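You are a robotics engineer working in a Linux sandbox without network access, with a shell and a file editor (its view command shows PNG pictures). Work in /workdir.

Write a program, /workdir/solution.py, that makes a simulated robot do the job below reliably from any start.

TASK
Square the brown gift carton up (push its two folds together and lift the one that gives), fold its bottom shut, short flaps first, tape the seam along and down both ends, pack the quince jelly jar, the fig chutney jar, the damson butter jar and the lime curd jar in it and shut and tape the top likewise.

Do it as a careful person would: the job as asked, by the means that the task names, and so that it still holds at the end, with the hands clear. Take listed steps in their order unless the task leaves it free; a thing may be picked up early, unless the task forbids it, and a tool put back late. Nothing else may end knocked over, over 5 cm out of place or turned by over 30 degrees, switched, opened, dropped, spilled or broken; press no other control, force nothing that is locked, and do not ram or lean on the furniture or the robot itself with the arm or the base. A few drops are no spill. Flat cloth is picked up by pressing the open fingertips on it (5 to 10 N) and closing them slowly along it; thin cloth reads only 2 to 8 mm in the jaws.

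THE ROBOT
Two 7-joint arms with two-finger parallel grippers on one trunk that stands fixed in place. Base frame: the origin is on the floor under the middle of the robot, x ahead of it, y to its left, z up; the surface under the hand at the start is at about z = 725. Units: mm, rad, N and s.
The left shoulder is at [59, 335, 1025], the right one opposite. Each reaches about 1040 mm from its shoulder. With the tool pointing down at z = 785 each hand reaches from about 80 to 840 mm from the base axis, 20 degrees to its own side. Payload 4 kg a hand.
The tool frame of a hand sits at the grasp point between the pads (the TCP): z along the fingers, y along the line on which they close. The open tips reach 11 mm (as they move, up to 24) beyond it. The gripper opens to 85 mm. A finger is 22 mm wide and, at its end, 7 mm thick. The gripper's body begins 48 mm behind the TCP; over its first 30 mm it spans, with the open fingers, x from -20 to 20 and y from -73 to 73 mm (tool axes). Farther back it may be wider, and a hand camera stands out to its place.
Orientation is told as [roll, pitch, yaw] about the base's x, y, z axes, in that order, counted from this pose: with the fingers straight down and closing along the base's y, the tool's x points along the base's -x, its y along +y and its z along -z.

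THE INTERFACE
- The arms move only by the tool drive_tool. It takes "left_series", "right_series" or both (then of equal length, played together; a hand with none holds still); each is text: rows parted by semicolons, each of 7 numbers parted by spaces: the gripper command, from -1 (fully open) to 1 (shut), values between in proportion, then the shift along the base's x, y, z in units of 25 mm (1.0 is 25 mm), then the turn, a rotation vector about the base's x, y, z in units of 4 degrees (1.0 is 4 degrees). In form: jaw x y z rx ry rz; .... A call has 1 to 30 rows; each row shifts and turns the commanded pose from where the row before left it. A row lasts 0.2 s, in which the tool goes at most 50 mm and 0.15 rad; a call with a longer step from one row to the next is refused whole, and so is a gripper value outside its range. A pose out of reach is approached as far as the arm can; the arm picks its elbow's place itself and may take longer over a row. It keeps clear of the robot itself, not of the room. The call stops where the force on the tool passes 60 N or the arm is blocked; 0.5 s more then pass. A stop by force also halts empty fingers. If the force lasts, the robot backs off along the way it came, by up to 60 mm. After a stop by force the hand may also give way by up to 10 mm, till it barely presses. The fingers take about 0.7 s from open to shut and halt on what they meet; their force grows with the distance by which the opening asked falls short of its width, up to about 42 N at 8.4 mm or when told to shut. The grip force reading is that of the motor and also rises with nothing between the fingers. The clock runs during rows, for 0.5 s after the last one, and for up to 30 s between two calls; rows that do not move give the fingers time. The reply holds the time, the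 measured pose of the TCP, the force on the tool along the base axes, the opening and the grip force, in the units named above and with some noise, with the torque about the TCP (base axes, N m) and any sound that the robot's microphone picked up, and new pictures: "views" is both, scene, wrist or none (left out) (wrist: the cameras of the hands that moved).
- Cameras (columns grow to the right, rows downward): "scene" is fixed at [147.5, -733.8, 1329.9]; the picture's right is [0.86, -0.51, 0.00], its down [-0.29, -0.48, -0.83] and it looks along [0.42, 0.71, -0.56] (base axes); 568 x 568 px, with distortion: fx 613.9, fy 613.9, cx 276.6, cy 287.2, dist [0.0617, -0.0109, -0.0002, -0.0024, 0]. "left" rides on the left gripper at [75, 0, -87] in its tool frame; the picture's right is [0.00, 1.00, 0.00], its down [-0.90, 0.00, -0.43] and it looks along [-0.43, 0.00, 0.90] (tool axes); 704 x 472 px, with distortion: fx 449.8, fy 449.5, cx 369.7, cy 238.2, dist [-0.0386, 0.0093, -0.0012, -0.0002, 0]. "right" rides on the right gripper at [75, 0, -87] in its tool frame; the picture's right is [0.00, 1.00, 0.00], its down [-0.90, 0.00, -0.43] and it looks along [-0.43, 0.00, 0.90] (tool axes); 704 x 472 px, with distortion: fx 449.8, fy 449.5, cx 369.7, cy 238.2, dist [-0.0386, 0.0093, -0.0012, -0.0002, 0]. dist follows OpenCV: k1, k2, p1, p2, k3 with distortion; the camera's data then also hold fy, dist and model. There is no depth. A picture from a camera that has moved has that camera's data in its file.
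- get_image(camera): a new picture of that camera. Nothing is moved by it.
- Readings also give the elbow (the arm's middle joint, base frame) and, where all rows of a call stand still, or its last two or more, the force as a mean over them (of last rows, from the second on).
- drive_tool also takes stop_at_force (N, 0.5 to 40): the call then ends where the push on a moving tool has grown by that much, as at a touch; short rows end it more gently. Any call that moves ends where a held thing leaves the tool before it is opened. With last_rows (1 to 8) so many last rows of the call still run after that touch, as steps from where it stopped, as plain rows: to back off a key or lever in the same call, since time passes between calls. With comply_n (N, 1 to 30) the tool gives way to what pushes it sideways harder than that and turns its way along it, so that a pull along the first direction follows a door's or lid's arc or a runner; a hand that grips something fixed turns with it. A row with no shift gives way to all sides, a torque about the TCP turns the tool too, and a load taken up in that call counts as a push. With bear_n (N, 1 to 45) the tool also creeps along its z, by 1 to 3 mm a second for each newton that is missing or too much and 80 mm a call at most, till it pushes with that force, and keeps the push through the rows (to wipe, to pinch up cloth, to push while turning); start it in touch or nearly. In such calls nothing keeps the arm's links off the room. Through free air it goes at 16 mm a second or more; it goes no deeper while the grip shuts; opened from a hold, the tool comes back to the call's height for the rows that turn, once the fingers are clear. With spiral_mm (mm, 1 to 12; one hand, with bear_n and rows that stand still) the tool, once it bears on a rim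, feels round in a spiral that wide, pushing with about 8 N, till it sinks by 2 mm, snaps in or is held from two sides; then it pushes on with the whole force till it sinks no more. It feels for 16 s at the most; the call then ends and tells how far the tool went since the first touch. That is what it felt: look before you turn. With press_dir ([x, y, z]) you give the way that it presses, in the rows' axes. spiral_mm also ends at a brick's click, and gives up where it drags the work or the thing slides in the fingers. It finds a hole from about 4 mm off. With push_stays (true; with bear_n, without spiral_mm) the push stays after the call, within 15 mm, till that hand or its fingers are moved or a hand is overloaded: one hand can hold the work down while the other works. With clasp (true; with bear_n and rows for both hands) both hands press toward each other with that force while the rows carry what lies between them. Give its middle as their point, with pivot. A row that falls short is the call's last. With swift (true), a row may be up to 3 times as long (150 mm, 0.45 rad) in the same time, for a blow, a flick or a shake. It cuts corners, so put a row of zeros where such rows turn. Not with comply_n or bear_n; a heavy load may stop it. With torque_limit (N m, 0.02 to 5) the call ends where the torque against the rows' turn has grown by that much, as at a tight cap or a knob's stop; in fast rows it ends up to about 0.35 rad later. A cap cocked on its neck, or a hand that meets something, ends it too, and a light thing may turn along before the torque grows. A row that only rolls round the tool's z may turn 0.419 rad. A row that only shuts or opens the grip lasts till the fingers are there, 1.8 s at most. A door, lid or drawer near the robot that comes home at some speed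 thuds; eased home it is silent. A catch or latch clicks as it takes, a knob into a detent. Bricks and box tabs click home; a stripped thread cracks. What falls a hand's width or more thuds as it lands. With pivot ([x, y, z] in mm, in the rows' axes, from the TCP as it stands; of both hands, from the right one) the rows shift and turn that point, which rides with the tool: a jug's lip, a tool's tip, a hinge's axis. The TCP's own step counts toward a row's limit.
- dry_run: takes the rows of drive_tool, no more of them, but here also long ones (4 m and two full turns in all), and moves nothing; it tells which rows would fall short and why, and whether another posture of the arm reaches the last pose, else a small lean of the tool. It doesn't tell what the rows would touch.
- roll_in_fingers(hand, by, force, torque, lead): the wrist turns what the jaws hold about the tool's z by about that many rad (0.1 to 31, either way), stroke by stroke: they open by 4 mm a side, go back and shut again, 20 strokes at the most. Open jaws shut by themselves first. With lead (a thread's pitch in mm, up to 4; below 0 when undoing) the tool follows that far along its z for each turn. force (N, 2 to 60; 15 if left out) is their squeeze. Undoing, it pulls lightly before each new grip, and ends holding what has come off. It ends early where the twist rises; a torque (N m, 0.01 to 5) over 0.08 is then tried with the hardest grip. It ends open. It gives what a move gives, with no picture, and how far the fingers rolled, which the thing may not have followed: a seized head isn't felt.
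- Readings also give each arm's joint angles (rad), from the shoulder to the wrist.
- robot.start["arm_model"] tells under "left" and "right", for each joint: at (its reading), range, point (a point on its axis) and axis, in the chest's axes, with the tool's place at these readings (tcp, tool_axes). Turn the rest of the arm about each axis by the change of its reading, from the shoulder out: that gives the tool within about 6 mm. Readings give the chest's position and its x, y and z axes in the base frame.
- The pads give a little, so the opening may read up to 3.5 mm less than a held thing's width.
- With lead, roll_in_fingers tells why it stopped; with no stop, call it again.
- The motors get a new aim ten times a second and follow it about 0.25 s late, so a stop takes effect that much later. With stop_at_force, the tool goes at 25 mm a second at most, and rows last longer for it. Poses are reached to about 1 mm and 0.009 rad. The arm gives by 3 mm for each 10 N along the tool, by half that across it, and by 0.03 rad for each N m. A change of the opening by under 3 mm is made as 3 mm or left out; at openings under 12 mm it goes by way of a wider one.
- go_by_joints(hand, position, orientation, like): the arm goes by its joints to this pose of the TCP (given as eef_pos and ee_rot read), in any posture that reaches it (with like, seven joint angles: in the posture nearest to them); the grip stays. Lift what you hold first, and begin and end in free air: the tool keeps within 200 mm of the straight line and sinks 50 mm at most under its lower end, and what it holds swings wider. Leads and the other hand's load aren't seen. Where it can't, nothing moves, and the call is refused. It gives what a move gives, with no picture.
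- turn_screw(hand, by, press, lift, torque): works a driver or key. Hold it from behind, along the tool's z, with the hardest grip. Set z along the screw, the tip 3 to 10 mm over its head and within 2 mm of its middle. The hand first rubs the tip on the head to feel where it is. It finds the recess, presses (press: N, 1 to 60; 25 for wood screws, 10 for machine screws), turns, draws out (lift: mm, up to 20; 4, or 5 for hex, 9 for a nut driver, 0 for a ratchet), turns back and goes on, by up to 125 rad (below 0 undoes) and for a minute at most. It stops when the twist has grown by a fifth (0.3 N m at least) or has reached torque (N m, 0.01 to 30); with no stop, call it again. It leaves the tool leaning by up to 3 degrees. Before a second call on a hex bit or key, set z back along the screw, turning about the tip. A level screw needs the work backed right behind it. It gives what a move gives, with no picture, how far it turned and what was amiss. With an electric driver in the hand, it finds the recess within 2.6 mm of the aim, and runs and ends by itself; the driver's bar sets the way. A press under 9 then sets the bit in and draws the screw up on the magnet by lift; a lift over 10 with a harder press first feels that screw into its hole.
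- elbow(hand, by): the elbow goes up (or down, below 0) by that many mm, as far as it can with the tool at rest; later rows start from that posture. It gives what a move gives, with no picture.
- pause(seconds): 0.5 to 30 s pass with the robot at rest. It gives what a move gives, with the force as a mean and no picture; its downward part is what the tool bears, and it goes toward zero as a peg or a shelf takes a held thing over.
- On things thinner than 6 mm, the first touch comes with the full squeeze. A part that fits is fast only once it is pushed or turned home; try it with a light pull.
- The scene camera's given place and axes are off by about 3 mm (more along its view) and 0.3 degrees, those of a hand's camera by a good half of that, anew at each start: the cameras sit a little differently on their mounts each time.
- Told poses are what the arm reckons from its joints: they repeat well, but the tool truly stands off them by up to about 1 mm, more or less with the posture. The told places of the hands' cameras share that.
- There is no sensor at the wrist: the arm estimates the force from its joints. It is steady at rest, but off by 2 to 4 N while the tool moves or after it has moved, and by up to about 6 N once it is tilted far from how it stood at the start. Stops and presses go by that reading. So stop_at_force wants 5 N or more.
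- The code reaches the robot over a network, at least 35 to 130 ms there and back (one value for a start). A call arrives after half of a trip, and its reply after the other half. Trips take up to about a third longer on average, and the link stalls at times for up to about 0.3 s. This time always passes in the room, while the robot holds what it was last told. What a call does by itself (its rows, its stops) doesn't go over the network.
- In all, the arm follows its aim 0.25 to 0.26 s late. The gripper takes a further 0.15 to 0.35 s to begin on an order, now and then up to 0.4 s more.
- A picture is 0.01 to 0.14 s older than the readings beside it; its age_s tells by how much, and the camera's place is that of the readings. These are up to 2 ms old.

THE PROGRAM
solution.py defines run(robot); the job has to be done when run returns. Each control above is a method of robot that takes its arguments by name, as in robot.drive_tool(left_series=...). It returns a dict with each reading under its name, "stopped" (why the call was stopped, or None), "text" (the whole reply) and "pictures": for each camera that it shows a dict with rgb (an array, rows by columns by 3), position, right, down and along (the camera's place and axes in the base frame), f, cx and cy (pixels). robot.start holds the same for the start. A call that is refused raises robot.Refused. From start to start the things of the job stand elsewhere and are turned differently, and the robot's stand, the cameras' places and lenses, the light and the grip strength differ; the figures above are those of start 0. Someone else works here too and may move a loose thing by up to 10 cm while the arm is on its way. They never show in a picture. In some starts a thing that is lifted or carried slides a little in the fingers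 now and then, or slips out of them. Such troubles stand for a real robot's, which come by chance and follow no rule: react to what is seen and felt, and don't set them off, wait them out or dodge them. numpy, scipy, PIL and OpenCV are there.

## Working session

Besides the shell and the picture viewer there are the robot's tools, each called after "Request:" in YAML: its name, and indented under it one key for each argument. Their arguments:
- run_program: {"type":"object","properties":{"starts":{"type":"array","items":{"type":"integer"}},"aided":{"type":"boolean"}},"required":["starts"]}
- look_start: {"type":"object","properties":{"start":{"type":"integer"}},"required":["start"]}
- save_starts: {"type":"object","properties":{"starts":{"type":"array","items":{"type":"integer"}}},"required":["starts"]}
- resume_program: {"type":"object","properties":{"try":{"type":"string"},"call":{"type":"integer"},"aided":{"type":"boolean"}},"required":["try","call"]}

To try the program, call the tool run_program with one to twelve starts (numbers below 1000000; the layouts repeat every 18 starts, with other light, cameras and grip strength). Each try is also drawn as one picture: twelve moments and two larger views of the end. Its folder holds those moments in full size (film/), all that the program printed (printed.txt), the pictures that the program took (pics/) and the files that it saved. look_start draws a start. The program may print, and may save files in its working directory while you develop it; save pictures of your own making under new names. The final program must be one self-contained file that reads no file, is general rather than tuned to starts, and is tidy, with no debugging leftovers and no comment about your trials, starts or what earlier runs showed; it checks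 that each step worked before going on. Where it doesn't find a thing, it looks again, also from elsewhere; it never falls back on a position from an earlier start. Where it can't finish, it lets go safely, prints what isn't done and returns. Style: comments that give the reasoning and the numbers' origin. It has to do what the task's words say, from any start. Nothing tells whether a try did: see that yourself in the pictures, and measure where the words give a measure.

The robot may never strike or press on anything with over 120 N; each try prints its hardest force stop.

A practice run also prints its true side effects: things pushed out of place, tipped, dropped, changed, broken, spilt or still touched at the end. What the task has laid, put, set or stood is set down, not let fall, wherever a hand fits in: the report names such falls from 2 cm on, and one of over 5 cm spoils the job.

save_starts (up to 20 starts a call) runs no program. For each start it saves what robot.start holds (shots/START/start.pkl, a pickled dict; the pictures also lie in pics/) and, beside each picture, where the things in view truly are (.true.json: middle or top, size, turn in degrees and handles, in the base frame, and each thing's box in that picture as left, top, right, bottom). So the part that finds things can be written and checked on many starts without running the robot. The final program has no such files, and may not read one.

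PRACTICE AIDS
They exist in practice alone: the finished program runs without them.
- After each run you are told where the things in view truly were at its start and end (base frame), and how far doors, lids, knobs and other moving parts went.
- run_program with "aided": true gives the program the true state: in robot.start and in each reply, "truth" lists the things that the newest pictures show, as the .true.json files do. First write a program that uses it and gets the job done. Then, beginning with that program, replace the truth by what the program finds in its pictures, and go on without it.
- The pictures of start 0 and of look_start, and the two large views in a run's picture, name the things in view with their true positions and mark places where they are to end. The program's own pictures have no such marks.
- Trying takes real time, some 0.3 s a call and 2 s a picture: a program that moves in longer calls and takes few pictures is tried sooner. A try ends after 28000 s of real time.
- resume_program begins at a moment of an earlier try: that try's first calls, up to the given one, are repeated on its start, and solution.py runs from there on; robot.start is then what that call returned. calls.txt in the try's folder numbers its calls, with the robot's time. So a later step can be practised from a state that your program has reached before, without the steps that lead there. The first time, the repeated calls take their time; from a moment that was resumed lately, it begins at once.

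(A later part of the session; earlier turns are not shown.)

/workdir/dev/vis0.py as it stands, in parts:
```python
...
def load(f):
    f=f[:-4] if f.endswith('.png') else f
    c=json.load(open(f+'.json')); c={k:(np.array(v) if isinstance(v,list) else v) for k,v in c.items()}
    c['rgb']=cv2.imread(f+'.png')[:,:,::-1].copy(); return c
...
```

```bash
cd /workdir; cat src/dev_survey.py; cat dev/p1.py; cat dev/p2b.py
```

```text
import pickle,time
def run(robot):
    t0=time.time(); a=Arms(robot); out={}
    def keep(n,pic): out[n]=(pic,a.reading['truth'])
    a.rest('left',180); a.rest('right',-180); print('rest',a.reading['clock'],a.reading['left_joint angles'],a.reading['right_joint angles'])
    keep('carton',a.look('right',vec(520,-200,1280)))
    keep('gun',a.look('right',vec(520,-520,1200)))
    keep('jars',a.look('left',vec(520,110,1200)))
    T={t['name']:t for n in out for t in out[n][1]}
    g=T['red tape gun']; keep('gun2',a.look('right',at_height(g['centre'],1060)))
    j=np.mean([t['centre'] for n,t in T.items() if n.endswith(' jar')],0); keep('jars2',a.look('left',at_height(j,1080)))
    a.grip('right',SHUT); a.wait(1)
    print(a.reading['clock'],round(time.time()-t0),'grip',a.reading['right_grip_force'],'gun',g['centre'],g['yaw'],'jars',j)
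    pickle.dump(out,open('survey.pkl','wb'))
def T(b,n): return b.truth[P_+' '+n]
def dump(b,e):
    for n in('left','right','front','back'):
        t=T(b,f'{n} {e} flap'); print('   ',n,t['pivot'],t['axis'],t['centre'],t['now'])
def square(b,TG=125):
    O,u,v=cframe(b)
    def PLp(pt,lean=10):
        R=rv(v*np.radians(-lean))@frame(-Z,x=u); return (pt-R@A(11,0,24),R,1)
    def PRp(pt,lean=10):
        R=rv(v*np.radians(lean))@frame(-Z,x=-u); return (pt-R@A(11,0,24),R,1)
    def edge(h,x=11): p,R=b.pose(h); return p+R@A(x,0,24)
    a=O+u*-95; c=O+u*235; L0=6
    b.path(left=[PLp(a-u*6+Z*100,L0),PLp(a-u*6+Z*8,L0)],right=[PRp(c+u*6+Z*100,L0),PRp(c+u*6+Z*8,L0)]); brief(b,'down')
    b.path(left=[PLp(a-u*6+Z*0.5,L0)],right=[PRp(c+u*6+Z*0.5,L0)],v=3,hold=2); brief(b,'touch')
    zl,zr=edge('left',-11)[2],edge('right',-11)[2]
    a[2]=zl+3.5; c[2]=zr+5.4; da=np.zeros(3); dc=np.zeros(3)
    for k in range(3):
        b.path(left=[PLp(a-u*3+da,L0)],right=[PRp(c+u*3+dc,L0)],hold=1)
        ea,ec=a[2]-edge('left')[2],c[2]-edge('right')[2]
        if max(abs(ea),abs(ec))<0.4: break
        da[2]+=0.7*ea; dc[2]+=0.7*ec
    s=6
    b.path(left=[PLp(a+u*s+da,L0)],right=[PRp(c-u*s+dc,L0)],v=2,hold=2); brief(b,'push')
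    b.path(left=[PLp(a+u*s+Z*20,L0)],right=[PRp(c-u*s,L0)],v=3,hold=2); brief(b,'lift')
    for s in (12,16,20):
        b.path(left=[PLp(a+u*s+Z*(20+(s-12)*3),L0)],right=[PRp(c-u*s+Z*(s-12)*2,L0)],v=3,hold=2); brief(b,f'more{s}')
    B0=O+u*95
    def both(th,psi,lift,ll,lr,sq):
        B=B0+Z*lift; e=lambda d:u*np.cos(np.radians(d))+Z*np.sin(np.radians(d))
        pa=B+190*e(psi+180-th)+u*sq; pc=B+140*e(psi)-u*sq
        pa[2]=max(pa[2],zl+1.5+22*np.sin(np.radians(ll)))
        return PLp(pa,ll),PRp(pc,lr)
    cur=None
    def to(*t):
        nonlocal cur
        S=[both(*t)] if cur is None else [both(*(cur+(A(*t)-cur)*k)) for k in np.linspace(0,1,5)[1:]]; cur=A(*t)
        b.path(left=[s[0] for s in S],right=[s[1] for s in S],v=8,hold=1); brief(b,f'to {t[:2]}')
    to(40,21,4,12,12,9); to(60,33,4,18,18,2); to(90,53,4,25,25,-2); to(110,66,4,35,35,-2); to(TG,78,4,40,40,-2)
    to(100,75,4,32,32,-2); to(80,72,4,28,22,-2); to(60,58,4,25,15,-2); to(45,45,4,25,15,-8)
    b.path(left=[(b.cmd['left'][0]-u*25+Z*20,None),(b.cmd['left'][0]-u*30+Z*220,None)],right=[(b.cmd['right'][0]+u*20+Z*30,None),(b.cmd['right'][0]+u*60+Z*200,None)],views='scene'); brief(b,'free')
    b.go('right',A(480,-480,1050),R0,views='scene')
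def stand(b):
    t=T(b,'back bottom flap'); H=A(*t['pivot']); v=unit((H-A(*t['centre']))*A(1,1,0)); u=np.cross(v,Z); print(H,v)
    z=Rz(-45)@v; R=frame(z,x=-v)
    p=H-v*45+u*10+Z*1.75
    b.go('left',A(430,-200,1000),R,jawof(60)); b.go('left',p-v*65+Z*80,R); brief(b,'pre')
    b.go('left',p-v*65,R)
    b.go('left',p,v=15,views='scene'); brief(b,'at')
    b.grip('left',1); brief(b,'pinch'); b.show('pinch',['left'])
    G0=np.column_stack([Z,-u,-v]); Rr=G0.T@R; pr=G0.T@(p-H)
    hinge=A(500,-160,725+167)
    b.go('left',p+Z*90); brief(b,'lift')
    b.go('left',hinge+A(30,-70,0)+pr+Z*50,Rr); brief(b,'up')
    H0=hinge+A(30,-70,50)
    def front(th):
        t=np.radians(th); return H0+A(-140*np.sin(t)-3.5,140*np.cos(t)-60,45)
    RR=frame(A(0,0.5,-0.866),x=A(0,1,0))
    b.pic('scene'); dump(b,'bottom'); print(front(60))
    b.go('right',front(60)-RR[:,2]*80,RR,jawof(55)); b.go('right',front(60),v=15); b.grip('right',1); brief(b,'R pinch'); b.show('',['right'])
    for th in (90,120,140,155,165):
        t0={90:60,120:90,140:120,155:140,165:155}[th]
        b.path(right=[(front(t),None) for t in np.linspace(t0,th,4)[1:]],v=15,hold=1); brief(b,f'shear {th}')
    b.pic('scene')
    b.path(right=[(front(t),None) for t in np.linspace(165,92,8)[1:]],v=15,hold=1); brief(b,f'back')
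    b.grip('right',jawof(40)); b.go('right',front(92)-RR[:,2]*80,views='scene'); brief(b,'R off'); b.go('right',A(480,-480,1100),R0)
    Rr=Rz(90)@Rr; pr=Rz(90)@pr
    b.go('left',hinge+pr+Z*30,Rr,views='scene',hold=2); brief(b,'turned'); b.show('',['left'])
    b.go('left',hinge+pr,Rr,v=8,views='scene',hold=2); brief(b,'down'); dump(b,'bottom')
    b.grip('left',jawof(40)); b.go('left',b.cmd['left'][0]-Rr[:,2]*60+Z*30,views='scene'); brief(b,'L off'); dump(b,'bottom')

def boxof(b,e):
    P={n:A(*T(b,f'{n} {e} flap')['pivot']) for n in('left','right','front','back')}
    C=sum(P.values())/4; C[2]=(P['front'][2]+P['back'][2])/2; X=unit((P['right']-P['left'])*A(1,1,0))
    if X[0]<0: X=-X
    return C,X,np.cross(Z,X)

def arc(phi,r): f=rad(phi); return r*np.sin(f)-1.75*np.cos(f), r*np.cos(f)+1.75*np.sin(f)
def close(b,e='bottom',F0=-25):
    C,X,Y=boxof(b,e); print(C,X)
    def short(s,phi,r,up=0):
        R=rv(Y*rad(10*s))@frame(-Z,x=X*s); a,h=arc(phi,r); ed=C+X*s*(97-a)+Z*(h-4+up)
        return (ed-R@A(-11 if phi<=80 else 11,0,24)+(X*s*22 if phi>80 else 0)+(Z*22*np.sin(rad(phi-90)) if phi>80 else 0),R,1)
    b.path(left=[(A(430,-50,1080),R0,1),short(-1,-20,62,up=60)],right=[(None,Rz(-90)@R0,1),(None,Rz(-179)@R0)])
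    b.path(right=[short(1,-20,62,up=60)])
    b.path(left=[short(-1,-20,62)],right=[short(1,-20,62)]); brief(b,'ready')
    for S in([(0,62),(15,60),(30,58),(45,56)],[(60,54),(75,52),(90,51),(105,50)]):
        b.path(left=[short(-1,*f) for f in S],right=[short(1,*f) for f in S],v=12,views='scene'); brief(b,'short')
    b.r.pause(seconds=6)
    S=[(80,52),(60,56),(40,62,10)]
    b.path(left=[short(-1,*f) for f in S],right=[short(1,*f) for f in S],v=15,views='scene'); brief(b,'short off')
    C,X,Y=boxof(b,e); print(C,X)
    RL=rv(X*rad(-15))@frame(-Z,x=Y); RR=rv(X*rad(28))@frame(-Z,x=-Y)
    def hold(up): return (C+Y*32+Z*(up-4)-RL@A(11,0,11),RL,-1)
    def rightR(phi,r,up=0,x=25):
        a,h=arc(phi,r); ed=C+X*x+Y*(-72+a)+Z*(h+up)
        p=ed-RR@A(-11,0,24); low=(p+RR@A(11,0,24))[2]-C[2]
        if phi>55: p=p+Z*max(0,arc(phi,r-20)[1]+up-low)
        return (p,RR,1)
    b.path(right=[(C+X*60-Y*20+Z*125,rv(X*rad(15))@b.cmd['right'][1]),(C+X*60-Y*170+Z*150,None),rightR(F0,62,up=70),rightR(F0,62)])
    b.path(left=[(C-X*60+Y*20+Z*125,rv(X*rad(-15))@R0,1),(C-X*30+Y*70+Z*140,rv(X*rad(-15))@Rz(90)@R0,-1),(None,rv(X*rad(-15))@Rz(180)@R0),hold(120),hold(60)])
    b.path(left=[hold(-8)],v=10,views='scene'); brief(b,'L holds')
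    for S in([(F0*.6,63),(F0*.3,64),(0,64),(15,61),(30,58)],[(45,56),(60,55),(70,55),(80,55),(86,55),(91,55)]):
        b.path(right=[rightR(*f) for f in S],v=8,views='scene'); brief(b,'R long')
    C,X,Y=boxof(b,e); print(C,X)
    RL2=rv(Y*rad(-10))@frame(-Z,x=-X); W=50
    def leftL(phi,up=0):
        a,h=arc(phi,72-W/2); e=C-X*55+Y*(72-a-W/2)+Z*(h+up)
        return (e-RL2@A(11,0,20),RL2,jawof(W))
    p=b.cmd['left'][0]
    b.path(left=[(p-RL[:,2]*110,RL),(p+Z*130+Y*130-X*60,Rz(180)@R0,jawof(W)),(None,Rz(90)@R0),(None,RL2)],views='scene'); brief(b,'L out')
    b.path(left=[(leftL(F0,up=70)[0]+Y*12,RL2),(leftL(F0)[0]+Y*12+Z*12,RL2)]); brief(b,'L ready')
    b.path(left=[leftL(f) for f in (F0*.5,0,15,30,45,60,70,80,84)],v=12,views='scene'); brief(b,'L long')
    b.go('left',b.cmd['left'][0]-Z*15,stop_at_force=10); brief(b,'L press'); print(b.pose('left')[0]-leftL(90)[0])
    b.go('right',b.cmd['right'][0]-RR[:,2]*100,views='scene'); brief(b,'R off')
```

```bash
cd /workdir; cat dev/e28.py; echo ------; cat dev/e29.py; echo ------; cat dev/e30.py
```

```text
def tipz(w): return 24+57*(np.sqrt(1-(w/114-0.103)**2)-0.9947)
def flip(b):
    C,X,Y=boxof(b,'bottom'); w=50; D=60
    def hand(s,c,th,be,sq=3.5):
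        W=73.3-0.85*abs(np.sin(rad(be)))-sq
        B=rv(Y*rad(th)); z=B@(-s*Y*np.cos(rad(be))-Z*np.sin(rad(be))); x=B@(-s*Y*np.sin(rad(be))+Z*np.cos(rad(be)))
        R=frame(z,x=x); pt=c+s*Y*W+B@Z*(11 if be>=0 else -11)
        return pt-R@A(11 if be>=0 else -11,0,tipz(w)),R,jawof(w)
    c0=C-Z*D; c1=A(480,-150,950); c2=A(480,-200,725+D+2+1)
    both=lambda L:dict(left=[hand(1,*a) for a in L],right=[hand(-1,*a) for a in L])
    b.path(**both([(c0+Z*90,0,45,-35),(c0,0,45,-25),(c0,0,45,-8)]),views='scene'); brief(b,'near')
    def clasp(L,tag,**kw):
        b.path(**both(L),views='scene',**kw); brief(b,tag)
        print('    ',[np.round(b.pose(h)[0]-hand(s,*L[-1])[0],1).tolist() for h,s in(('left',1),('right',-1))],b.last['clock'])
    clasp([(c0,0,45)],'clasp',hold=1,v=4)
    clasp([(c0+Z*70,0,45)]+[(c0+Z*70+(c1-c0-Z*70)*t,0,45*(1-t)) for t in np.linspace(0,1,7)[1:]],'lift',v=15)
    clasp([(c1,t,0) for t in np.linspace(0,90,10)[1:]],'roll90',w=0.1)
    clasp([(c1,t,0) for t in np.linspace(90,180,10)[1:]],'roll180',w=0.1)
    clasp([(c1+(c2+Z*70-c1)*t,180,-55*t) for t in np.linspace(0,1,8)[1:]],'tilt',v=15)
    clasp([(c2+Z*10,180,-55),(c2,180,-55)],'down',v=10)
    b.path(**both([(c2,180,-55,-20),(c2+Z*200,180,-55,-35)]),views='scene'); brief(b,'off'); dump(b,'top')
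def run(robot):
    b=Bot(Rec(robot)); b.pic('scene'); flip(b)
------
def tipz(w): return 24+57*(np.sqrt(1-(w/114-0.103)**2)-0.9947)
def splay(b):
    C,X,Y=boxof(b,'top'); w=50
    def hand(s,phi,r,up=0,lean=30):
        z=-s*Y*np.sin(rad(lean))-Z*np.cos(rad(lean)); R=frame(z,x=s*Y)
        pt=C+s*Y*(72+r*np.sin(rad(phi))-1.75*np.cos(rad(phi)))+Z*(r*np.cos(rad(phi))+1.75*np.sin(rad(phi))+up)
        return pt-R@A(11,0,tipz(w)),R,jawof(w)
    both=lambda L:dict(left=[hand(1,*a) for a in L],right=[hand(-1,*a) for a in L])
    b.path(**both([(-20,58,60),(-20,58)]),views='scene'); brief(b,'in')
    for L in([(0,55),(20,55),(35,55)],[(50,55),(68,55)]):
        b.path(**both(L),v=10,views='scene'); brief(b,'splay')
    b.r.pause(seconds=4)
    b.path(**both([(45,56),(20,58),(0,60,10),(0,60,100)]),v=15,views='scene'); brief(b,'off')
    b.path(right=[(A(480,-450,1050),Rz(-180)@R0,-1),(None,Rz(-90)@R0),(None,R0)],left=[(A(460,50,1050),Rz(270)@R0,-1),(None,Rz(180)@R0),(None,Rz(90)@R0)],views='scene'); brief(b,'rest')
def pack(b):
    yaw0=90
    for name,(x,y,yaw) in zip(('quince jelly','fig chutney','damson butter','lime curd'),((0,-35,270),(0,35,90),(50,0,0),(-50,0,180))):
        C,X,Y=boxof(b,'top'); j=A(*b.truth[name+' jar']['centre']); a=np.degrees(np.arctan2(X[1],X[0]))
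        R=Rz(yaw+a)@R0; g=A(j[0],j[1],786)
        b.path(left=[(None,Rz((yaw0+yaw)/2)@R0),(g+Z*180,R,jawof(75)),(g+Z*70,R)],views='wrist'); yaw0=yaw
        b.go('left',g); b.grip('left',jawof(45)); print(name,b.last['left_grip_width'],b.last['left_grip_force'])
        t=C+X*x+Y*y; t[2]=732.5+57; top=A(C[0],C[1],970); RL=rv(X*rad(-10))@R
        b.path(left=[(A(g[0],g[1],970),R),(top,RL),(A(C[0],C[1],900)*.5+A(t[0],t[1],900)*.5,R),(t+Z*70,R),(t+Z*8,R)],views='scene'); brief(b,'over')
        b.go('left',t-Z*8,stop_at_force=6); print('   z',b.pose('left')[0]-t); 
        b.grip('left',jawof(62)); p=b.cmd['left'][0]
        b.path(left=[(p+Z*60,R),(top,RL)],views='both'); brief(b,'out'); print('   ',b.truth[name+' jar'],np.round(t))
    b.path(left=[(A(430,0,1050),Rz(90)@R0),(None,R0)])
def run(robot):
    b=Bot(Rec(robot)); b.pic('scene'); splay(b); pack(b); b.pic('scene'); close(b,'top',-55)
------
RG=Rz(180)@R0
def gunpose(c,al,heading=180):
    G=gunR(al,heading); return (np.asarray(c,float)+G@(GRASP-ROLLER),G@RG)
def tape(b,e):
    C,X,Y=boxof(b,e); hd=180+np.degrees(np.arctan2(X[1],X[0])); C=C+Z*1.75
    for k in range(3):
        b.go('left',b.cmd['left'][0]-Z*2,hold=2); brief(b,'Lpress')
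        if b.last['left_force'][2]>12: break
    g=b.truth['red tape gun']; gyaw=g['yaw']; G0=Rz(gyaw); gc=A(*g['centre']); pg=gc+G0@GRASP
    b.path(right=[(A(500,-450,1000),Rz(-225)@R0),(None,RG),(pg+Z*120,G0@RG,jawof(50)),(pg,G0@RG)]); b.grip('right',1)
    PV=A(141.3,-51,-29); pv=gc+G0@PV
    def up(t,lift=0):
        G=Rz(gyaw+(-20-gyaw)*t)@Ry(25*t*t)@Rx(75*t); return (pv+Z*(12*np.sqrt(1-G[2,2]**2)+lift)+G@(GRASP-PV),G@RG)
    b.path(right=[up(t) for t in(.1,.2,.3,.45,.6,.8,1)]+[(up(1,100)[0],Rz(-20)@Ry(35)@Rx(90)@RG)],w=0.08)
    P=lambda x,z,al:gunpose(C+X*x+Z*z,al,hd)
    def mv(L,**kw):
        o=b.path(right=[P(*a) for a in L],**kw); p,R=b.pose('right'); r=p+R@RG.T@(ROLLER-GRASP)-C
        brief(b,f"{L[-1]} rol={r@X:.1f},{r[2]:.1f} T={o['right_wrist_torque'][1]} w={o['right_grip_width']}"); return o
    p,R=P(128,60,100)
    b.path(right=[(A(500,-450,1050),Ry(60)@Rx(90)@RG),(p-Y*100,R),(p,R)])
    o=mv([(128,-52,102),(120,-52,102)],hold=2,views='scene'); T0=o['right_wrist_torque'][1]
    for x in(112,108,104,100,97):
        o=mv([(x,-52,102)],v=4,hold=1)
        if T0-o['right_wrist_torque'][1]>0.95: break
    for z in(-40,-28,-16,-6): mv([(x,z,102)],v=4)
    mv([(104,-3,102),(109,2,102),(108,9,102),(101,14,100),(93,14,95),(91,10,90)],v=4,hold=1)
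    for x in(75,50,25): mv([(x,10,90)],v=6,hold=1)
    p,R=b.cmd['left']; RL=rv(X*rad(-40))@frame(-Z,x=-X); pl=C-X*65+Y*50-RL@A(0,7,24)
    b.path(left=[(p+Z*60,R),(pl+Z*60+Y*20,RL,1),(pl+Z*4,RL)],hold=1); F0=b.last['left_force'][2]
    for d in(-2,-4,-6,-8):
        b.go('left',pl+Z*d,v=3,hold=1); brief(b,f'L side {d}')
        if b.last['left_force'][2]-F0>13: break
    for a in[(0,8.5,75),(-25,6.5,60),(-50,5,50),(-75,5,35),(-90,5,20)]: mv([a],v=6,hold=1)
    mv([(-98,7,20),(-104,3,20),(-106,-4,20),(-104,-10,20)],v=4,hold=1)
    for z in(-25,-40,-60): mv([(-102,z,20)],v=5,hold=1)
    mv([(-125,-60,20),(-125,-35,40),(-118,-28,55),(-118,-28,70)],v=8)
    for x in(-114,-111,-108):
        if 'snap' in mv([(x,-28,70)],v=3,hold=1)['text']: break
    b.path(right=[P(-135,-25,70),P(-135,50,70)])
    p,R=b.cmd['left']; b.go('left',p-R[:,2]*100); brief(b,'L off')
    b.path(right=[(A(450,-420,1130),Ry(60)@Rx(90)@RG),(A(500,-450,1050),None),(up(1,100)[0],Rz(-20)@Ry(35)@Rx(90)@RG),up(1,10)])
    b.path(right=[up(t) for t in(1,.8,.6,.45,.3,.2,.1,0)],w=0.08,v=12)
    b.grip('right',jawof(50)); b.go('right',b.cmd['right'][0]+Z*250,views='both'); print(b.truth['red tape gun'])
    b.go('left',C-X*160+Z*130,R0,-1,views='wrist'); b.go('left',A(450,150,1050))
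    b.go('right',C+X*170+Z*170,RG,-1,views='wrist'); brief(b)
def run(robot):
    b=Bot(Rec(robot)); b.jaw['left']=jawof(50); b.pic('scene'); b.truth['red tape gun']=dict(centre=[487,-570,754],yaw=11.); tape(b,'top')
```

```bash
cd /workdir; cat dev/lib0.py; echo -----; cat dev/lib1.py; echo -----; cat dev/vis0.py; echo ----; cat dev/mont.py; cat dev/t10.py; cat dev/kin1.py
```

```text
import numpy as np, cv2, time, json, pickle
from scipy.spatial.transform import Rotation as Rot
R0=np.diag([-1.,1.,-1.])
def rpy2R(r): return Rot.from_euler('xyz',r).as_matrix()@R0
def R2rpy(R): return Rot.from_matrix(R@R0).as_euler('xyz')
def rv(v): return Rot.from_rotvec(np.asarray(v,float)).as_matrix()
def Rz(d): return rv([0,0,np.radians(d)])
def Ry(d): return rv([0,np.radians(d),0])
def Rx(d): return rv([np.radians(d),0,0])
def unit(v): v=np.asarray(v,float); return v/np.linalg.norm(v)
def A(*a): return np.array(a,float)
def frame(z,y=None,x=None):
    z=unit(z)
    if y is not None:
        y=unit(np.asarray(y,float)-z*np.dot(y,z)); x=np.cross(y,z)
    else:
        x=unit(np.asarray(x,float)-z*np.dot(x,z)); y=np.cross(z,x)
    return np.column_stack([x,y,z])
class Bot:
    def __init__(s,robot):
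        s.r=robot; s.last=robot.start; s.jaw={h:(-1. if robot.start[h+'_grip_width']>80 else 1.) for h in('left','right')}; s.truth={}
        s.take(robot.start); s.n=0; s.cmd={h:s.pose(h) for h in('left','right')}
    def take(s,o):
        if 'left_eef_pos' in o: s.last=o
        for l in o.get('text','').split('\n'):
            if l and not l.startswith(('clock','left_','right_','chest','left joints allow','right joints allow','pictures','truth','taken')): print('   #',l[:260])
        for t in o.get('truth') or []: s.truth[t['name']]=t
        return o
    def pose(s,h): return np.array(s.last[h+'_eef_pos'],float), rpy2R(s.last[h+'_ee_rot'])
    def show(s,tag='',hands=('left','right')):
        o=s.last
        for h in hands:
            print(f"{tag} t={o['clock']} {h} p={o[h+'_eef_pos']} r={o[h+'_ee_rot']} F={o[h+'_force']} T={o[h+'_wrist_torque']} w={o[h+'_grip_width']} gf={o[h+'_grip_force']} q={o[h+'_joint angles']} stop={o['stopped']}")
    def path(s,left=None,right=None,v=30.,w=0.12,views='none',hold=0,**kw):
        """left/right: lists of (p,R[,jaw]) waypoints of equal length"""
        W={h:l for h,l in(('left',left),('right',right)) if l is not None}
        cur={h:s.cmd[h] for h in W}; rows={h:[] for h in W}
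        for i in range(len(next(iter(W.values())))):
            n=1; d={}
            for h in W:
                p,R=W[h][i][:2]
                if p is None: p=cur[h][0]
                if R is None: R=cur[h][1]
                if len(W[h][i])>2 and W[h][i][2] is not None: s.jaw[h]=W[h][i][2]
                dp=np.asarray(p,float)-cur[h][0]; dr=Rot.from_matrix(R@cur[h][1].T).as_rotvec()
                d[h]=(dp,dr); cur[h]=(np.asarray(p,float),R)
                n=max(n,int(np.ceil(np.linalg.norm(dp)/v-1e-6)),int(np.ceil(np.linalg.norm(dr)/w-1e-6)))
            for h in W:
                rows[h]+=[[s.jaw[h],*(d[h][0]/n/25),*(np.degrees(d[h][1])/n/4)]]*n
        for h in W: rows[h]+=[[s.jaw[h],0,0,0,0,0,0]]*hold
        N=len(next(iter(rows.values())))
        for k in range(0,N,30):
            a={h+'_series':';'.join(' '.join(f'{x:.4f}' for x in r) for r in rows[h][k:k+30]) for h in W}
            o=s.take(s.r.drive_tool(views=views if k+30>=N else 'none',**a,**kw))
            if o['stopped']: break
        for h in W: s.cmd[h]=s.pose(h) if o['stopped'] or kw.get('bear_n') else cur[h]
        if not o['stopped'] and not kw.get('bear_n'):
            for h in W:
                e=np.linalg.norm(s.pose(h)[0]-cur[h][0])
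                if e>20: raise RuntimeError(f'{h} short by {e:.0f}')
        return o
    def go(s,h,p=None,R=None,jaw=None,**kw): return s.path(**{h:[(p,R,jaw)]},**kw)
    def grip(s,h,jaw,**kw): return s.go(h,jaw=jaw,hold=kw.pop('hold',3),**kw)
    def joints(s,h,p,R,like=None):
        a=dict(hand=h,position=[float(x) for x in p],orientation=[float(x) for x in R2rpy(R)])
        if like is not None: a['like']=[float(x) for x in like]
        o=s.take(s.r.go_by_joints(**a)); s.cmd[h]=s.pose(h); return o
    def pic(s,c):
        o=s.take(s.r.get_image(camera=c)); return o['pictures'][c]
def jawof(w): return float(np.clip(1-2*w/85.,-1,1))
P_='brown gift carton'
def angs(b):
    T=b.truth; s=''
    c=T.get(P_)
    if c: s+=f"c={[int(x) for x in c['centre']]} yaw={c['yaw']:.0f} tilt={c['tilt']} "
    for n in('left wall','back wall'):
        if P_+' '+n in T: s+=f"{n[0].upper()}W={T[P_+' '+n]['now']:.0f} "
    for e in('bottom','top'):
        K=[f'{P_} {n} {e} flap' for n in('left','right','front','back')]
        if any(abs(T[k]['now'])>1 for k in K if k in T): s+=e[0]+':'+','.join(f"{T[k]['now']:.0f}" if k in T else '?' for k in K)+' '
    return s
def brief(b,tag='',hands=('left','right')):
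    o=b.last
    print(f"[{getattr(b.r,'k','')}] {tag} "+' '.join(f"{h[0].upper()}F={[round(x) for x in o[h+'_force']]}".replace(' ','') for h in hands),angs(b))

Z=A(0,0,1)
def cframe(b):
    c=b.truth[P_]; a=np.radians(c['yaw']); u=A(np.cos(a),np.sin(a),0); v=A(-np.sin(a),np.cos(a),0)
    return A(*c['centre'][:2],725),u,v

import builtins,os
class Rec:
    """records replies; replays those of an earlier try up to call n"""
    def __init__(s,robot,src=None,n=0):
        s.r=robot; s.Refused=robot.Refused; s.k=0; s.n=n; s.old=[]
        if src:
            with open(f'/workdir/runs/{src}/rec.pkl','rb') as f:
                try:
                    while True: s.old.append(pickle.load(f))
                except EOFError: pass
        s.f=open('rec.pkl','wb'); s.start=s.old[0][2] if src else robot.start
        pickle.dump(('start',None,s.start),s.f); s.p=builtins.print
        if n: builtins.print=lambda *a,**k:None
    def __getattr__(s,name):
        def call(**kw):
            s.k+=1
            if s.k<=s.n:
                nm,a,o=s.old[s.k]
                if nm!=name or a!=kw: s.p('REPLAY MISMATCH',s.k,nm,name)
                if s.k==s.n: builtins.print=s.p
            else:
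                try: o=getattr(s.r,name)(**kw)
                except s.r.Refused as e: o=('refused',str(e))
            pickle.dump((name,kw,o),s.f); s.f.flush()
            if isinstance(o,tuple): raise s.r.Refused(o[1])
            return o
        return call
def gunR(al,heading=180):
    d=Rz(heading)@A(1,0,0); x=-d*np.cos(np.radians(al))-Z*np.sin(np.radians(al)); y=-d*np.sin(np.radians(al))+Z*np.cos(np.radians(al))
    return np.column_stack([x,y,np.cross(x,y)])
GRASP=A(-42,-18,0); ROLLER=A(141.3,-51,0)
def gunpose(c,al,heading=180):
    G=gunR(al,heading); return (np.asarray(c,float)+G@(GRASP-ROLLER),G@R0)
def gbrief(b,tag):
    o=b.last; p,R=b.pose('right'); g=b.truth['red tape gun']; G=R@R0
    pc=p+G@(-GRASP)
    print(f"[{b.r.k}] {tag} t={o['clock']} roller={np.round(p+G@(ROLLER-GRASP),1).tolist()} F={o['right_force']} T={o['right_wrist_torque']} w={o['right_grip_width']} LF={o['left_force']} gunerr={np.round(G.T@(A(*g['centre'])-pc)).tolist()}")
-----

# ---- hand clearance (dev) ----
def hand_boxes(w):
    tz=24-13*w/85.; B=[]
    for s in(1,-1):
        B.append(((0,s*(w/2+4),tz-10),(11,4,10))); B.append(((0,s*(w/2+9),tz-30),(11,9,10)))
    B.append(((0,0,-30),(20,min(73,w/2+45),15))); B.append(((0,0,-67),(20,63+10*w/85.,23)))
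    B.append(((82,0,-100),(20,20,20))); B.append(((57,0,-155),(28,45,15))); B.append(((-50,0,-137),(12,20,23)))
    return [(A(*c),A(*h)) for c,h in B]
_g=np.array([(i,j,k) for i in(-1,-.5,0,.5,1) for j in(-1,-.5,0,.5,1) for k in(-1,0,1)],float)
def hand_pts(w):
    P=[c+_g*h for c,h in hand_boxes(w)]
    a=np.radians(np.arange(0,360,20))
    for z in np.arange(-78,-340,-20): P.append(np.column_stack([44*np.cos(a),44*np.sin(a),np.full(len(a),z)]))
    return np.vstack(P)
def hand_sd(P,w):
    d=[]
    for c,h in hand_boxes(w):
        q=np.abs(P-c)-h; d.append(np.linalg.norm(np.maximum(q,0),axis=1)+np.minimum(q.max(1),0))
    q=np.column_stack([np.hypot(P[:,0],P[:,1])-44,np.abs(P[:,2]+209)-131]); d.append(np.linalg.norm(np.maximum(q,0),axis=1)+np.minimum(q.max(1),0))
    return np.min(d,axis=0)
def clearance(a,wa,b,wb):
    f=lambda a,wa,b,wb:hand_sd((hand_pts(wa)@a[1].T+a[0]-b[0])@b[1],wb).min()
    return min(f(a,wa,b,wb),f(b,wb,a,wa))
_path=Bot.path
def path2(s,left=None,right=None,**kw):
    cur={h:(*s.cmd[h],s.jaw[h]) for h in('left','right')}; m=1e9; W=dict(left=left,right=right)
    for i in range(len(left or right)):
        nx=dict(cur)
        for h in W:
            if W[h]:
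                t=tuple(W[h][i])+(None,); nx[h]=tuple(cur[h][k] if t[k] is None else t[k] for k in range(3))
        for f in np.linspace(0,1,7)[1:]:
            q=[]
            for h in W:
                q+=[(cur[h][0]+(np.asarray(nx[h][0])-cur[h][0])*f,rv(Rot.from_matrix(nx[h][1]@cur[h][1].T).as_rotvec()*f)@cur[h][1]),(1-nx[h][2])*42.5]
            m=min(m,clearance(*q))
        cur=nx
    if m<12: print(f'   clearance {m:.0f}')
    return _path(s,left=left,right=right,**kw)
Bot.path=path2
rad=np.radians
-----
import json,cv2,numpy as np
def load(f):
    f=f[:-4] if f.endswith('.png') else f
    c=json.load(open(f+'.json')); c={k:(np.array(v) if isinstance(v,list) else v) for k,v in c.items()}
    c['rgb']=cv2.imread(f+'.png')[:,:,::-1].copy(); return c
def Kof(c): return np.array([[c['f'],0,c['cx']],[0,c['fy'],c['cy']],[0,0,1.]])
def Rof(c): return np.array([c['right'],c['down'],c['along']])
def project(c,P):
    P=np.asarray(P,float); sh=P.shape[:-1]; q=(P.reshape(-1,3)-c['position'])@Rof(c).T
    x=q[:,0]/q[:,2]; y=q[:,1]/q[:,2]; k1,k2,p1,p2,k3=c['dist']; r2=x*x+y*y; d=1+k1*r2+k2*r2*r2+k3*r2**3
    u=c['f']*(x*d+2*p1*x*y+p2*(r2+2*x*x))+c['cx']; v=c['fy']*(y*d+p1*(r2+2*y*y)+2*p2*x*y)+c['cy']
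    bad=(q[:,2]<1)|(r2>2); u[bad]=-1e4; v[bad]=-1e4
    return np.stack([u,v],-1).reshape(*sh,2)
def ray(c,uv):
    n=cv2.undistortPoints(np.asarray(uv,float).reshape(-1,1,2),Kof(c),np.asarray(c['dist'],float)).reshape(-1,2)
    d=np.c_[n,np.ones(len(n))]@Rof(c); return d/np.linalg.norm(d,axis=1)[:,None]
def onz(c,uv,z):
    d=ray(c,uv); return c['position']+d*((z-c['position'][2])/d[:,2])[:,None]
def tri(obs):
    M=np.zeros((3,3)); b=np.zeros(3)
    for c,uv in obs:
        d=ray(c,[uv])[0]; N=np.eye(3)-np.outer(d,d); M+=N; b+=N@c['position']
    return np.linalg.solve(M,b)
def ortho(c,o,ex,ey,xr,yr,s):
    X,Y=np.meshgrid(np.arange(xr[0],xr[1],1/s),np.arange(yr[1],yr[0],-1/s))
    uv=project(c,np.asarray(o)+X[...,None]*np.asarray(ex)+Y[...,None]*np.asarray(ey)).astype(np.float32)
    return cv2.remap(c['rgb'],uv[...,0],uv[...,1],cv2.INTER_CUBIC)
def grid(im,xr,yr,s,st=10):
    im=im.copy()
    for x in range(int(np.ceil(xr[0]/st))*st,int(xr[1]),st):
        for y in range(int(np.ceil(yr[0]/st))*st,int(yr[1]),st):
            cv2.circle(im,(int(round((x-xr[0])*s)),int(round((yr[1]-y)*s))),1,(0,255,255),-1)
        cv2.putText(im,str(x),(int((x-xr[0])*s)-10,12),0,0.35,(255,255,255),1)
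    for y in range(int(np.ceil(yr[0]/st))*st,int(yr[1]),st): cv2.putText(im,str(y),(0,int((yr[1]-y)*s)+4),0,0.35,(255,255,255),1)
    return im
----
import sys,cv2,numpy as np,os
# mont.py out cols scale files...
out,cols,sc=sys.argv[1],int(sys.argv[2]),float(sys.argv[3]); fs=sys.argv[4:]
ims=[]
for f in fs:
    im=cv2.imread(f); im=cv2.resize(im,None,fx=sc,fy=sc,interpolation=cv2.INTER_AREA if sc<1 else cv2.INTER_CUBIC)
    cv2.putText(im,os.path.basename(f)[:-4],(5,18),0,0.6,(0,255,255),2); ims.append(im)
H=max(i.shape[0] for i in ims); W=max(i.shape[1] for i in ims)
rows=(len(ims)+cols-1)//cols
M=np.zeros((rows*H,cols*W,3),np.uint8)
for k,i in enumerate(ims): M[k//cols*H:k//cols*H+i.shape[0],k%cols*W:k%cols*W+i.shape[1]]=i
cv2.imwrite(out,M)
exec(open('kin1.py').read())
X,Y=A(1,0,0),A(0,1,0)
gam=20; GR=A(-50,-18,0); H=Ry(gam)@RG
def gp(c,al): G=gunR(al,180); return (c+G@(GR-ROLLER),G@H)
for ye,pe,ro,sw in((-35,25,75,35),(-35,25,70,50),(-40,30,70,45)):
  print(ye,pe,ro,sw)
  for gx,gy,gyaw in((485,-568,10),(525,-570,10),(560,-600,20),(525,-447,-27),(417,-553,-2),(429,-421,-14)):
        C=A(465,-200,825)
        q=iks('right',A(480,-430,1080),RG,sw)
        gc=A(gx,gy,754); G0=Rz(gyaw); pg=gc+G0@GR; PV=A(141.3,-51,-29); pv=gc+G0@PV
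        def up(t,lift=0):
            G=Rz(gyaw+(ye-gyaw)*t)@Ry(pe*t*t)@Rx(ro*t); return (pv+Z*(12*np.hypot(*G[2,:2])+lift)+G@(GR-PV),G@H)
        P=lambda x,z,al:gp(C+X*x+Z*z,al); p,R=P(128,60,100)
        W=[(pg+Z*120,G0@H),(pg,None)]+[up(t) for t in(.1,.2,.3,.45,.6,.8,1)]+[(up(1,100)[0],Rz(-30)@Ry(45)@Rx(90)@H),(A(500,-420,1050),Ry(65)@Rx(90)@H),(p-Y*100,R),(p,R)]
        W+=[P(*a) for a in[(128,-42,102),(97,-42,102),(97,0,102),(91,10,90),(25,10,90),(0,8,75),(-50,5,50),(-90,5,20),(-102,-40,20),(-125,-35,40),(-114,-28,70),(-135,50,70)]]
        W+=[(A(450,-400,1130),Ry(65)@Rx(90)@H),(A(500,-420,1050),None),(up(1,100)[0],Rz(-30)@Ry(45)@Rx(90)@H)]+[up(t) for t in(1,.8,.6,.45,.3,.2,.1,0)]
        follow('right',q,W,f'{gx},{gy}')
exec(open('/workdir/dev/lib0.py').read()); exec(open('/workdir/dev/kin0.py').read())
np.set_printoptions(precision=2,suppress=True,linewidth=200)
S0=pickle.load(open('/workdir/shots/0/start.pkl','rb')); K={h:Kin(S0,h) for h in('left','right')}
def swivel(k,q,sg):
    _,_,P,_=k.fk(q); s,e,w=P[1],P[3],P[5]; n=unit(w-s); up=unit(Z-n*n[2]); out=np.cross(up,n)*sg
    return np.degrees(np.arctan2((e-s)@out,(e-s)@up))
def iks(h,p,R,sw,q0=None):
    from scipy.optimize import least_squares
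    k=K[h]; sg=1 if h=='left' else -1
    def f(q):
        pp,RR,P,X=k.fk(q); return np.r_[(p-pp)/300,cv2.Rodrigues(R@RR.T)[0].ravel(),np.radians((swivel(k,q,sg)-sw+180)%360-180)]
    best=None
    for d5 in(0,1.5,-1.5,3):
      for d7 in(0,-2.5):
        q=k.at.copy() if q0 is None else q0.copy(); q[4]+=d5; q[6]+=d7
        r=least_squares(f,q,method='lm',max_nfev=400); q=(r.x+np.pi)%(2*np.pi)-np.pi
        if r.cost<1e-6 and q[3]>0:
            if q[1]<0: q[0]+=np.pi; q[1]*=-1; q[2]+=np.pi
            if q[5]<0: q[4]+=np.pi; q[5]*=-1; q[6]+=np.pi
            return (q+np.pi)%(2*np.pi)-np.pi
    return None
def table(h,items,sws=(0,30,60,90)):
    for n,(p,R) in items:
        out=[]
        for sw in sws:
            q=iks(h,p,R,sw); out.append('-'*20 if q is None else ' '.join(f'{np.degrees(x):4.0f}' for x in q[3:]))
        print(f'{n:18s}',' | '.join(out),'  W',np.round(p-R[:,2]*310))
def follow(h,q,W,tag=''):
    k=K[h]; p,R,_,_=k.fk(q); Q=[q]; bad=0
    for w in W:
        p1=p if w[0] is None else w[0]; R1=R if w[1] is None else w[1]
        dr=Rot.from_matrix(R1@R.T).as_rotvec(); n=int(max(1,np.linalg.norm(p1-p)/30,np.linalg.norm(dr)/0.12))
        for i in range(1,n+1):
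            q,ok=k.ik(p+(p1-p)*i/n,rv(dr*i/n)@R,q,mg=0); Q.append(q); bad+=not ok
        p,R=p1,R1
    Q=np.degrees(Q); sg=1 if h=='left' else -1
    print(f"{tag:14s} {'BAD%d'%bad if bad else 'ok'} sw {swivel(k,np.radians(Q[0]),sg):.0f}->{swivel(k,q,sg):.0f} q2max {Q[:,1].max():.0f} q4 {Q[:,3].min():.0f}..{Q[:,3].max():.0f} q5 {Q[:,4].min():.0f}..{Q[:,4].max():.0f} q6 {Q[:,5].min():.0f}..{Q[:,5].max():.0f} q7 {Q[:,6].min():.0f}..{Q[:,6].max():.0f} elbow {np.round(k.fk(q)[2][3])}")
    return q
RG=Rz(180)@R0
def gunpose(c,al,heading=180):
    G=gunR(al,heading); return (np.asarray(c,float)+G@(GRASP-ROLLER),G@RG)
```

```bash
cd /workdir; cat > dev/sv.py <<'EOF'
import pickle,cv2,numpy as np,sys
key=sys.argv[1]; ims=[]
for s in (0,1,2,4,5,6):
    d=pickle.load(open(f'/workdir/runs/046_start{s}/survey.pkl','rb')); ims.append(d[key][0]['rgb'][:,:,::-1])
M=np.vstack([np.hstack(ims[i:i+2]) for i in (0,2,4)])
cv2.imwrite(f'/workdir/tmp/sv_{key}.png',M)
EOF
for k in carton gun jars gun2 jars2; do python dev/sv.py $k; done; python -c "
import pickle
d=pickle.load(open('/workdir/runs/046_start0/survey.pkl','rb'))
print({k:(v if k!='rgb' else v.shape) for k,v in d['carton'][0].items()})
for t in d['carton'][1]: print(t)
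"
```

```text
{'position': array([ 520.6, -200.3, 1279.8]), 'right': array([-4.2e-03, -1.0e+00, -1.0e-04]), 'down': array([-0.9831,  0.0041,  0.1831]), 'along': array([-1.831e-01,  9.000e-04, -9.831e-01]), 'f': 449.8, 'cx': 369.7, 'cy': 238.2, 'fy': 449.5, 'dist': array([-0.0386,  0.0093, -0.0012, -0.0002,  0.    ]), 'model': 'radial', 'age_s': 0.048, 'rgb': (472, 704, 3)}
{'name': 'brown gift carton', 'centre': [524.0, -174.0, 727.0], 'size': [190.0, 96.0, 4.0], 'yaw': -74.0, 'tilt': 0, 'foot_top_z': [725.0, 728.0]}
{'name': 'quince jelly jar', 'centre': [526.0, 157.0, 760.0], 'size': [50.0, 50.0, 62.0], 'yaw': -144.0, 'tilt': 0, 'foot_top_z': [729.0, 791.0]}
{'name': 'brown gift carton inside', 'top': [483.0, -185.0, 798.0], 'size': [178.0, 128.0], 'yaw': -74.0}
{'name': 'fig chutney jar', 'centre': [469.0, 93.0, 760.0], 'size': [50.0, 50.0, 62.0], 'yaw': -135.0, 'tilt': 0, 'foot_top_z': [729.0, 791.0]}
{'name': 'damson butter jar', 'centre': [593.0, 97.0, 760.0], 'size': [50.0, 50.0, 62.0], 'yaw': -126.0, 'tilt': 0, 'foot_top_z': [729.0, 791.0]}
{'name': 'lime curd jar', 'centre': [536.0, 33.0, 760.0], 'size': [50.0, 50.0, 62.0], 'yaw': -117.0, 'tilt': 0, 'foot_top_z': [729.0, 791.0]}
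{'name': 'yellow jar tray', 'centre': [531.0, 95.0, 731.0], 'size': [190.0, 200.0, 12.0], 'yaw': -132.0, 'tilt': 0, 'foot_top_z': [725.0, 737.0]}
{'name': 'teal shorts', 'centre': [660.0, 363.0, 761.0], 'corners': [[567.0, 420.0, 744.0], [541.0, 265.0, 739.0], [786.0, 274.0, 746.0], [812.0, 432.0, 773.0]], 'top_z': 824.0, 'own_corners': [[621.0, 315.0, 730.0], [731.0, 335.0, 730.0], [748.0, 312.0, 754.0], [618.0, 272.0, 734.0]], 'lies_open': 0.2, 'neck': [746.0, 355.0, 774.0]}
{'name': 'brown gift carton left bottom flap', 'centre': [440.0, -171.0, 733.0], 'handles': [[420.0, -200.0, 734.0]], 'moves': 'turns', 'axis': [0.27, -0.96, 0.03], 'pivot': [474.0, -161.0, 733.0], 'now': 0.0, 'shut_open': [90.0, 0.0]}
{'name': 'brown gift carton left wall', 'centre': [517.0, -149.0, 733.0], 'moves': 'turns', 'axis': [-0.96, -0.27, 0.0], 'pivot': [536.0, -217.0, 734.0], 'now': 2.0, 'shut_open': [90.0, 0.0]}
```

View /workdir/tmp/sv_carton.png

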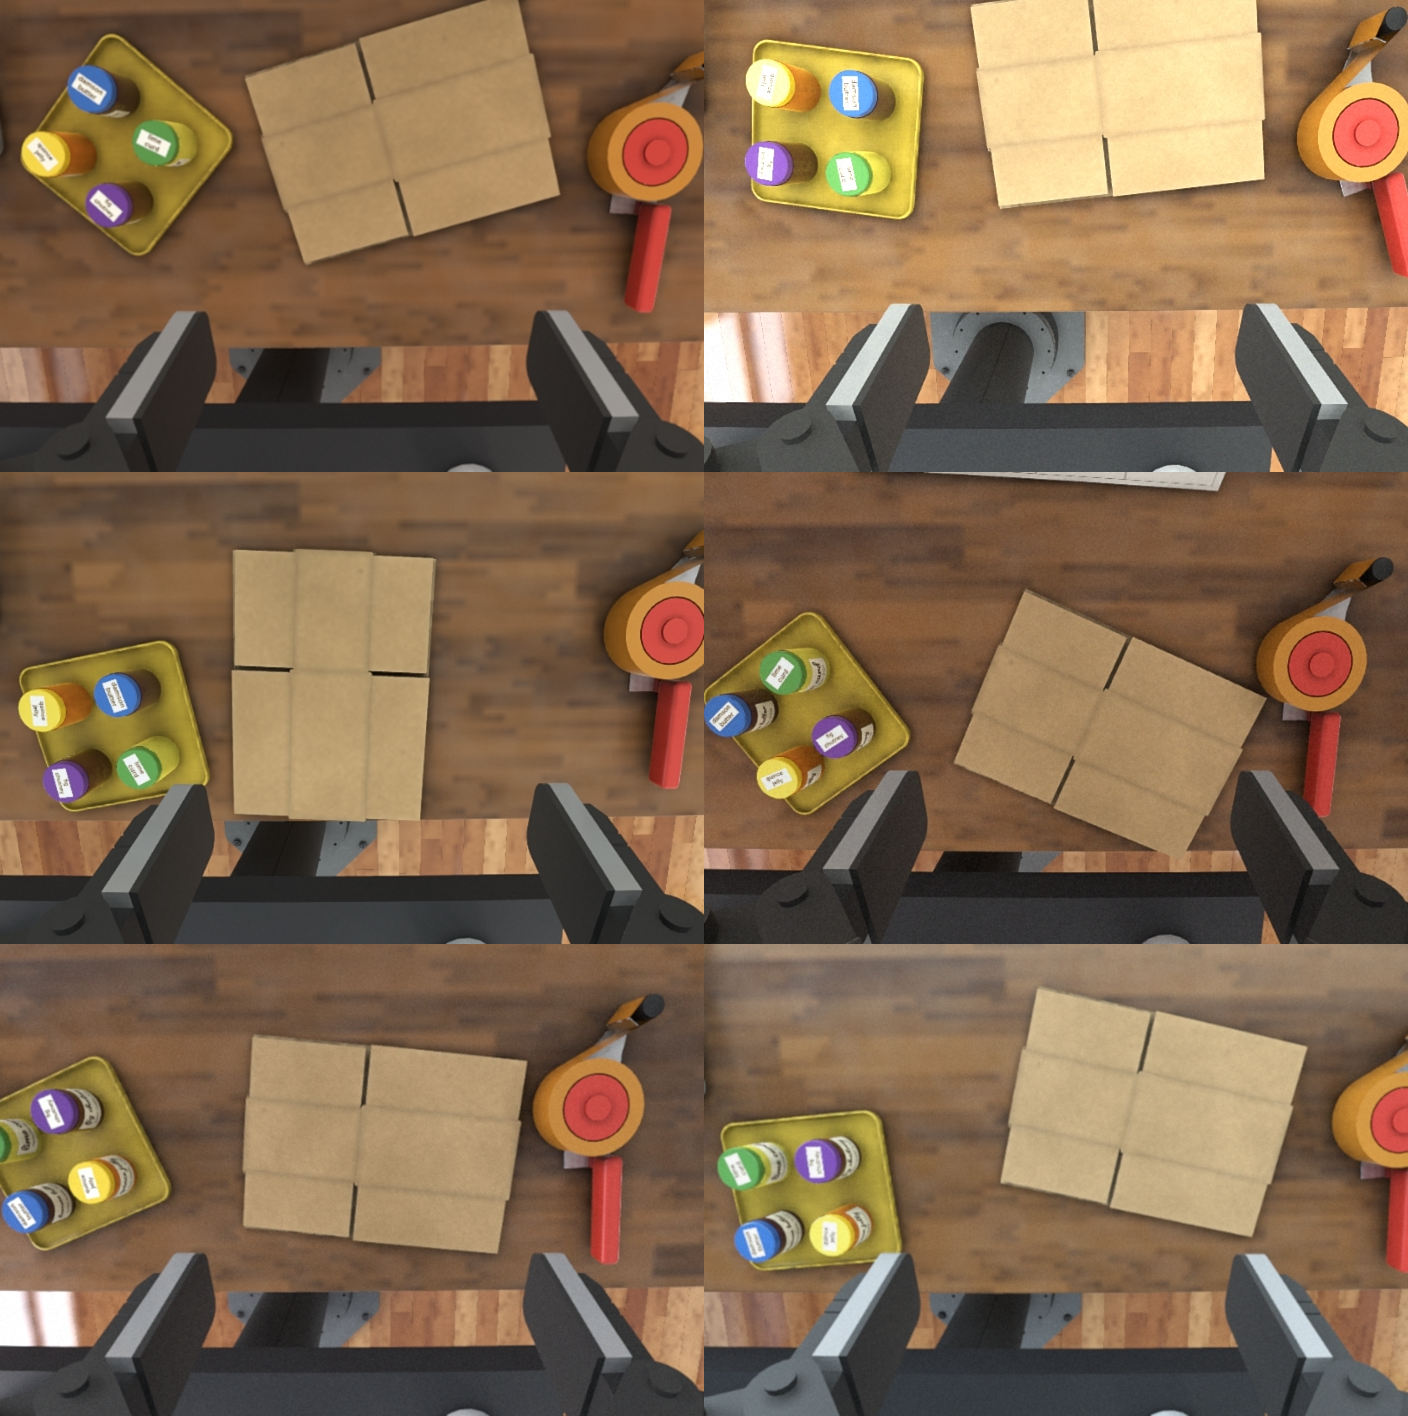

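```bash
cd /workdir; python - <<'EOF'
import cv2,numpy as np
a=cv2.imread('tmp/sv_gun2.png'); b=cv2.imread('tmp/sv_jars2.png')
cv2.imwrite('tmp/m.png',cv2.resize(np.hstack([a,b]),None,fx=0.62,fy=0.62,interpolation=cv2.INTER_AREA))
EOF
```

```text
(no output)
```

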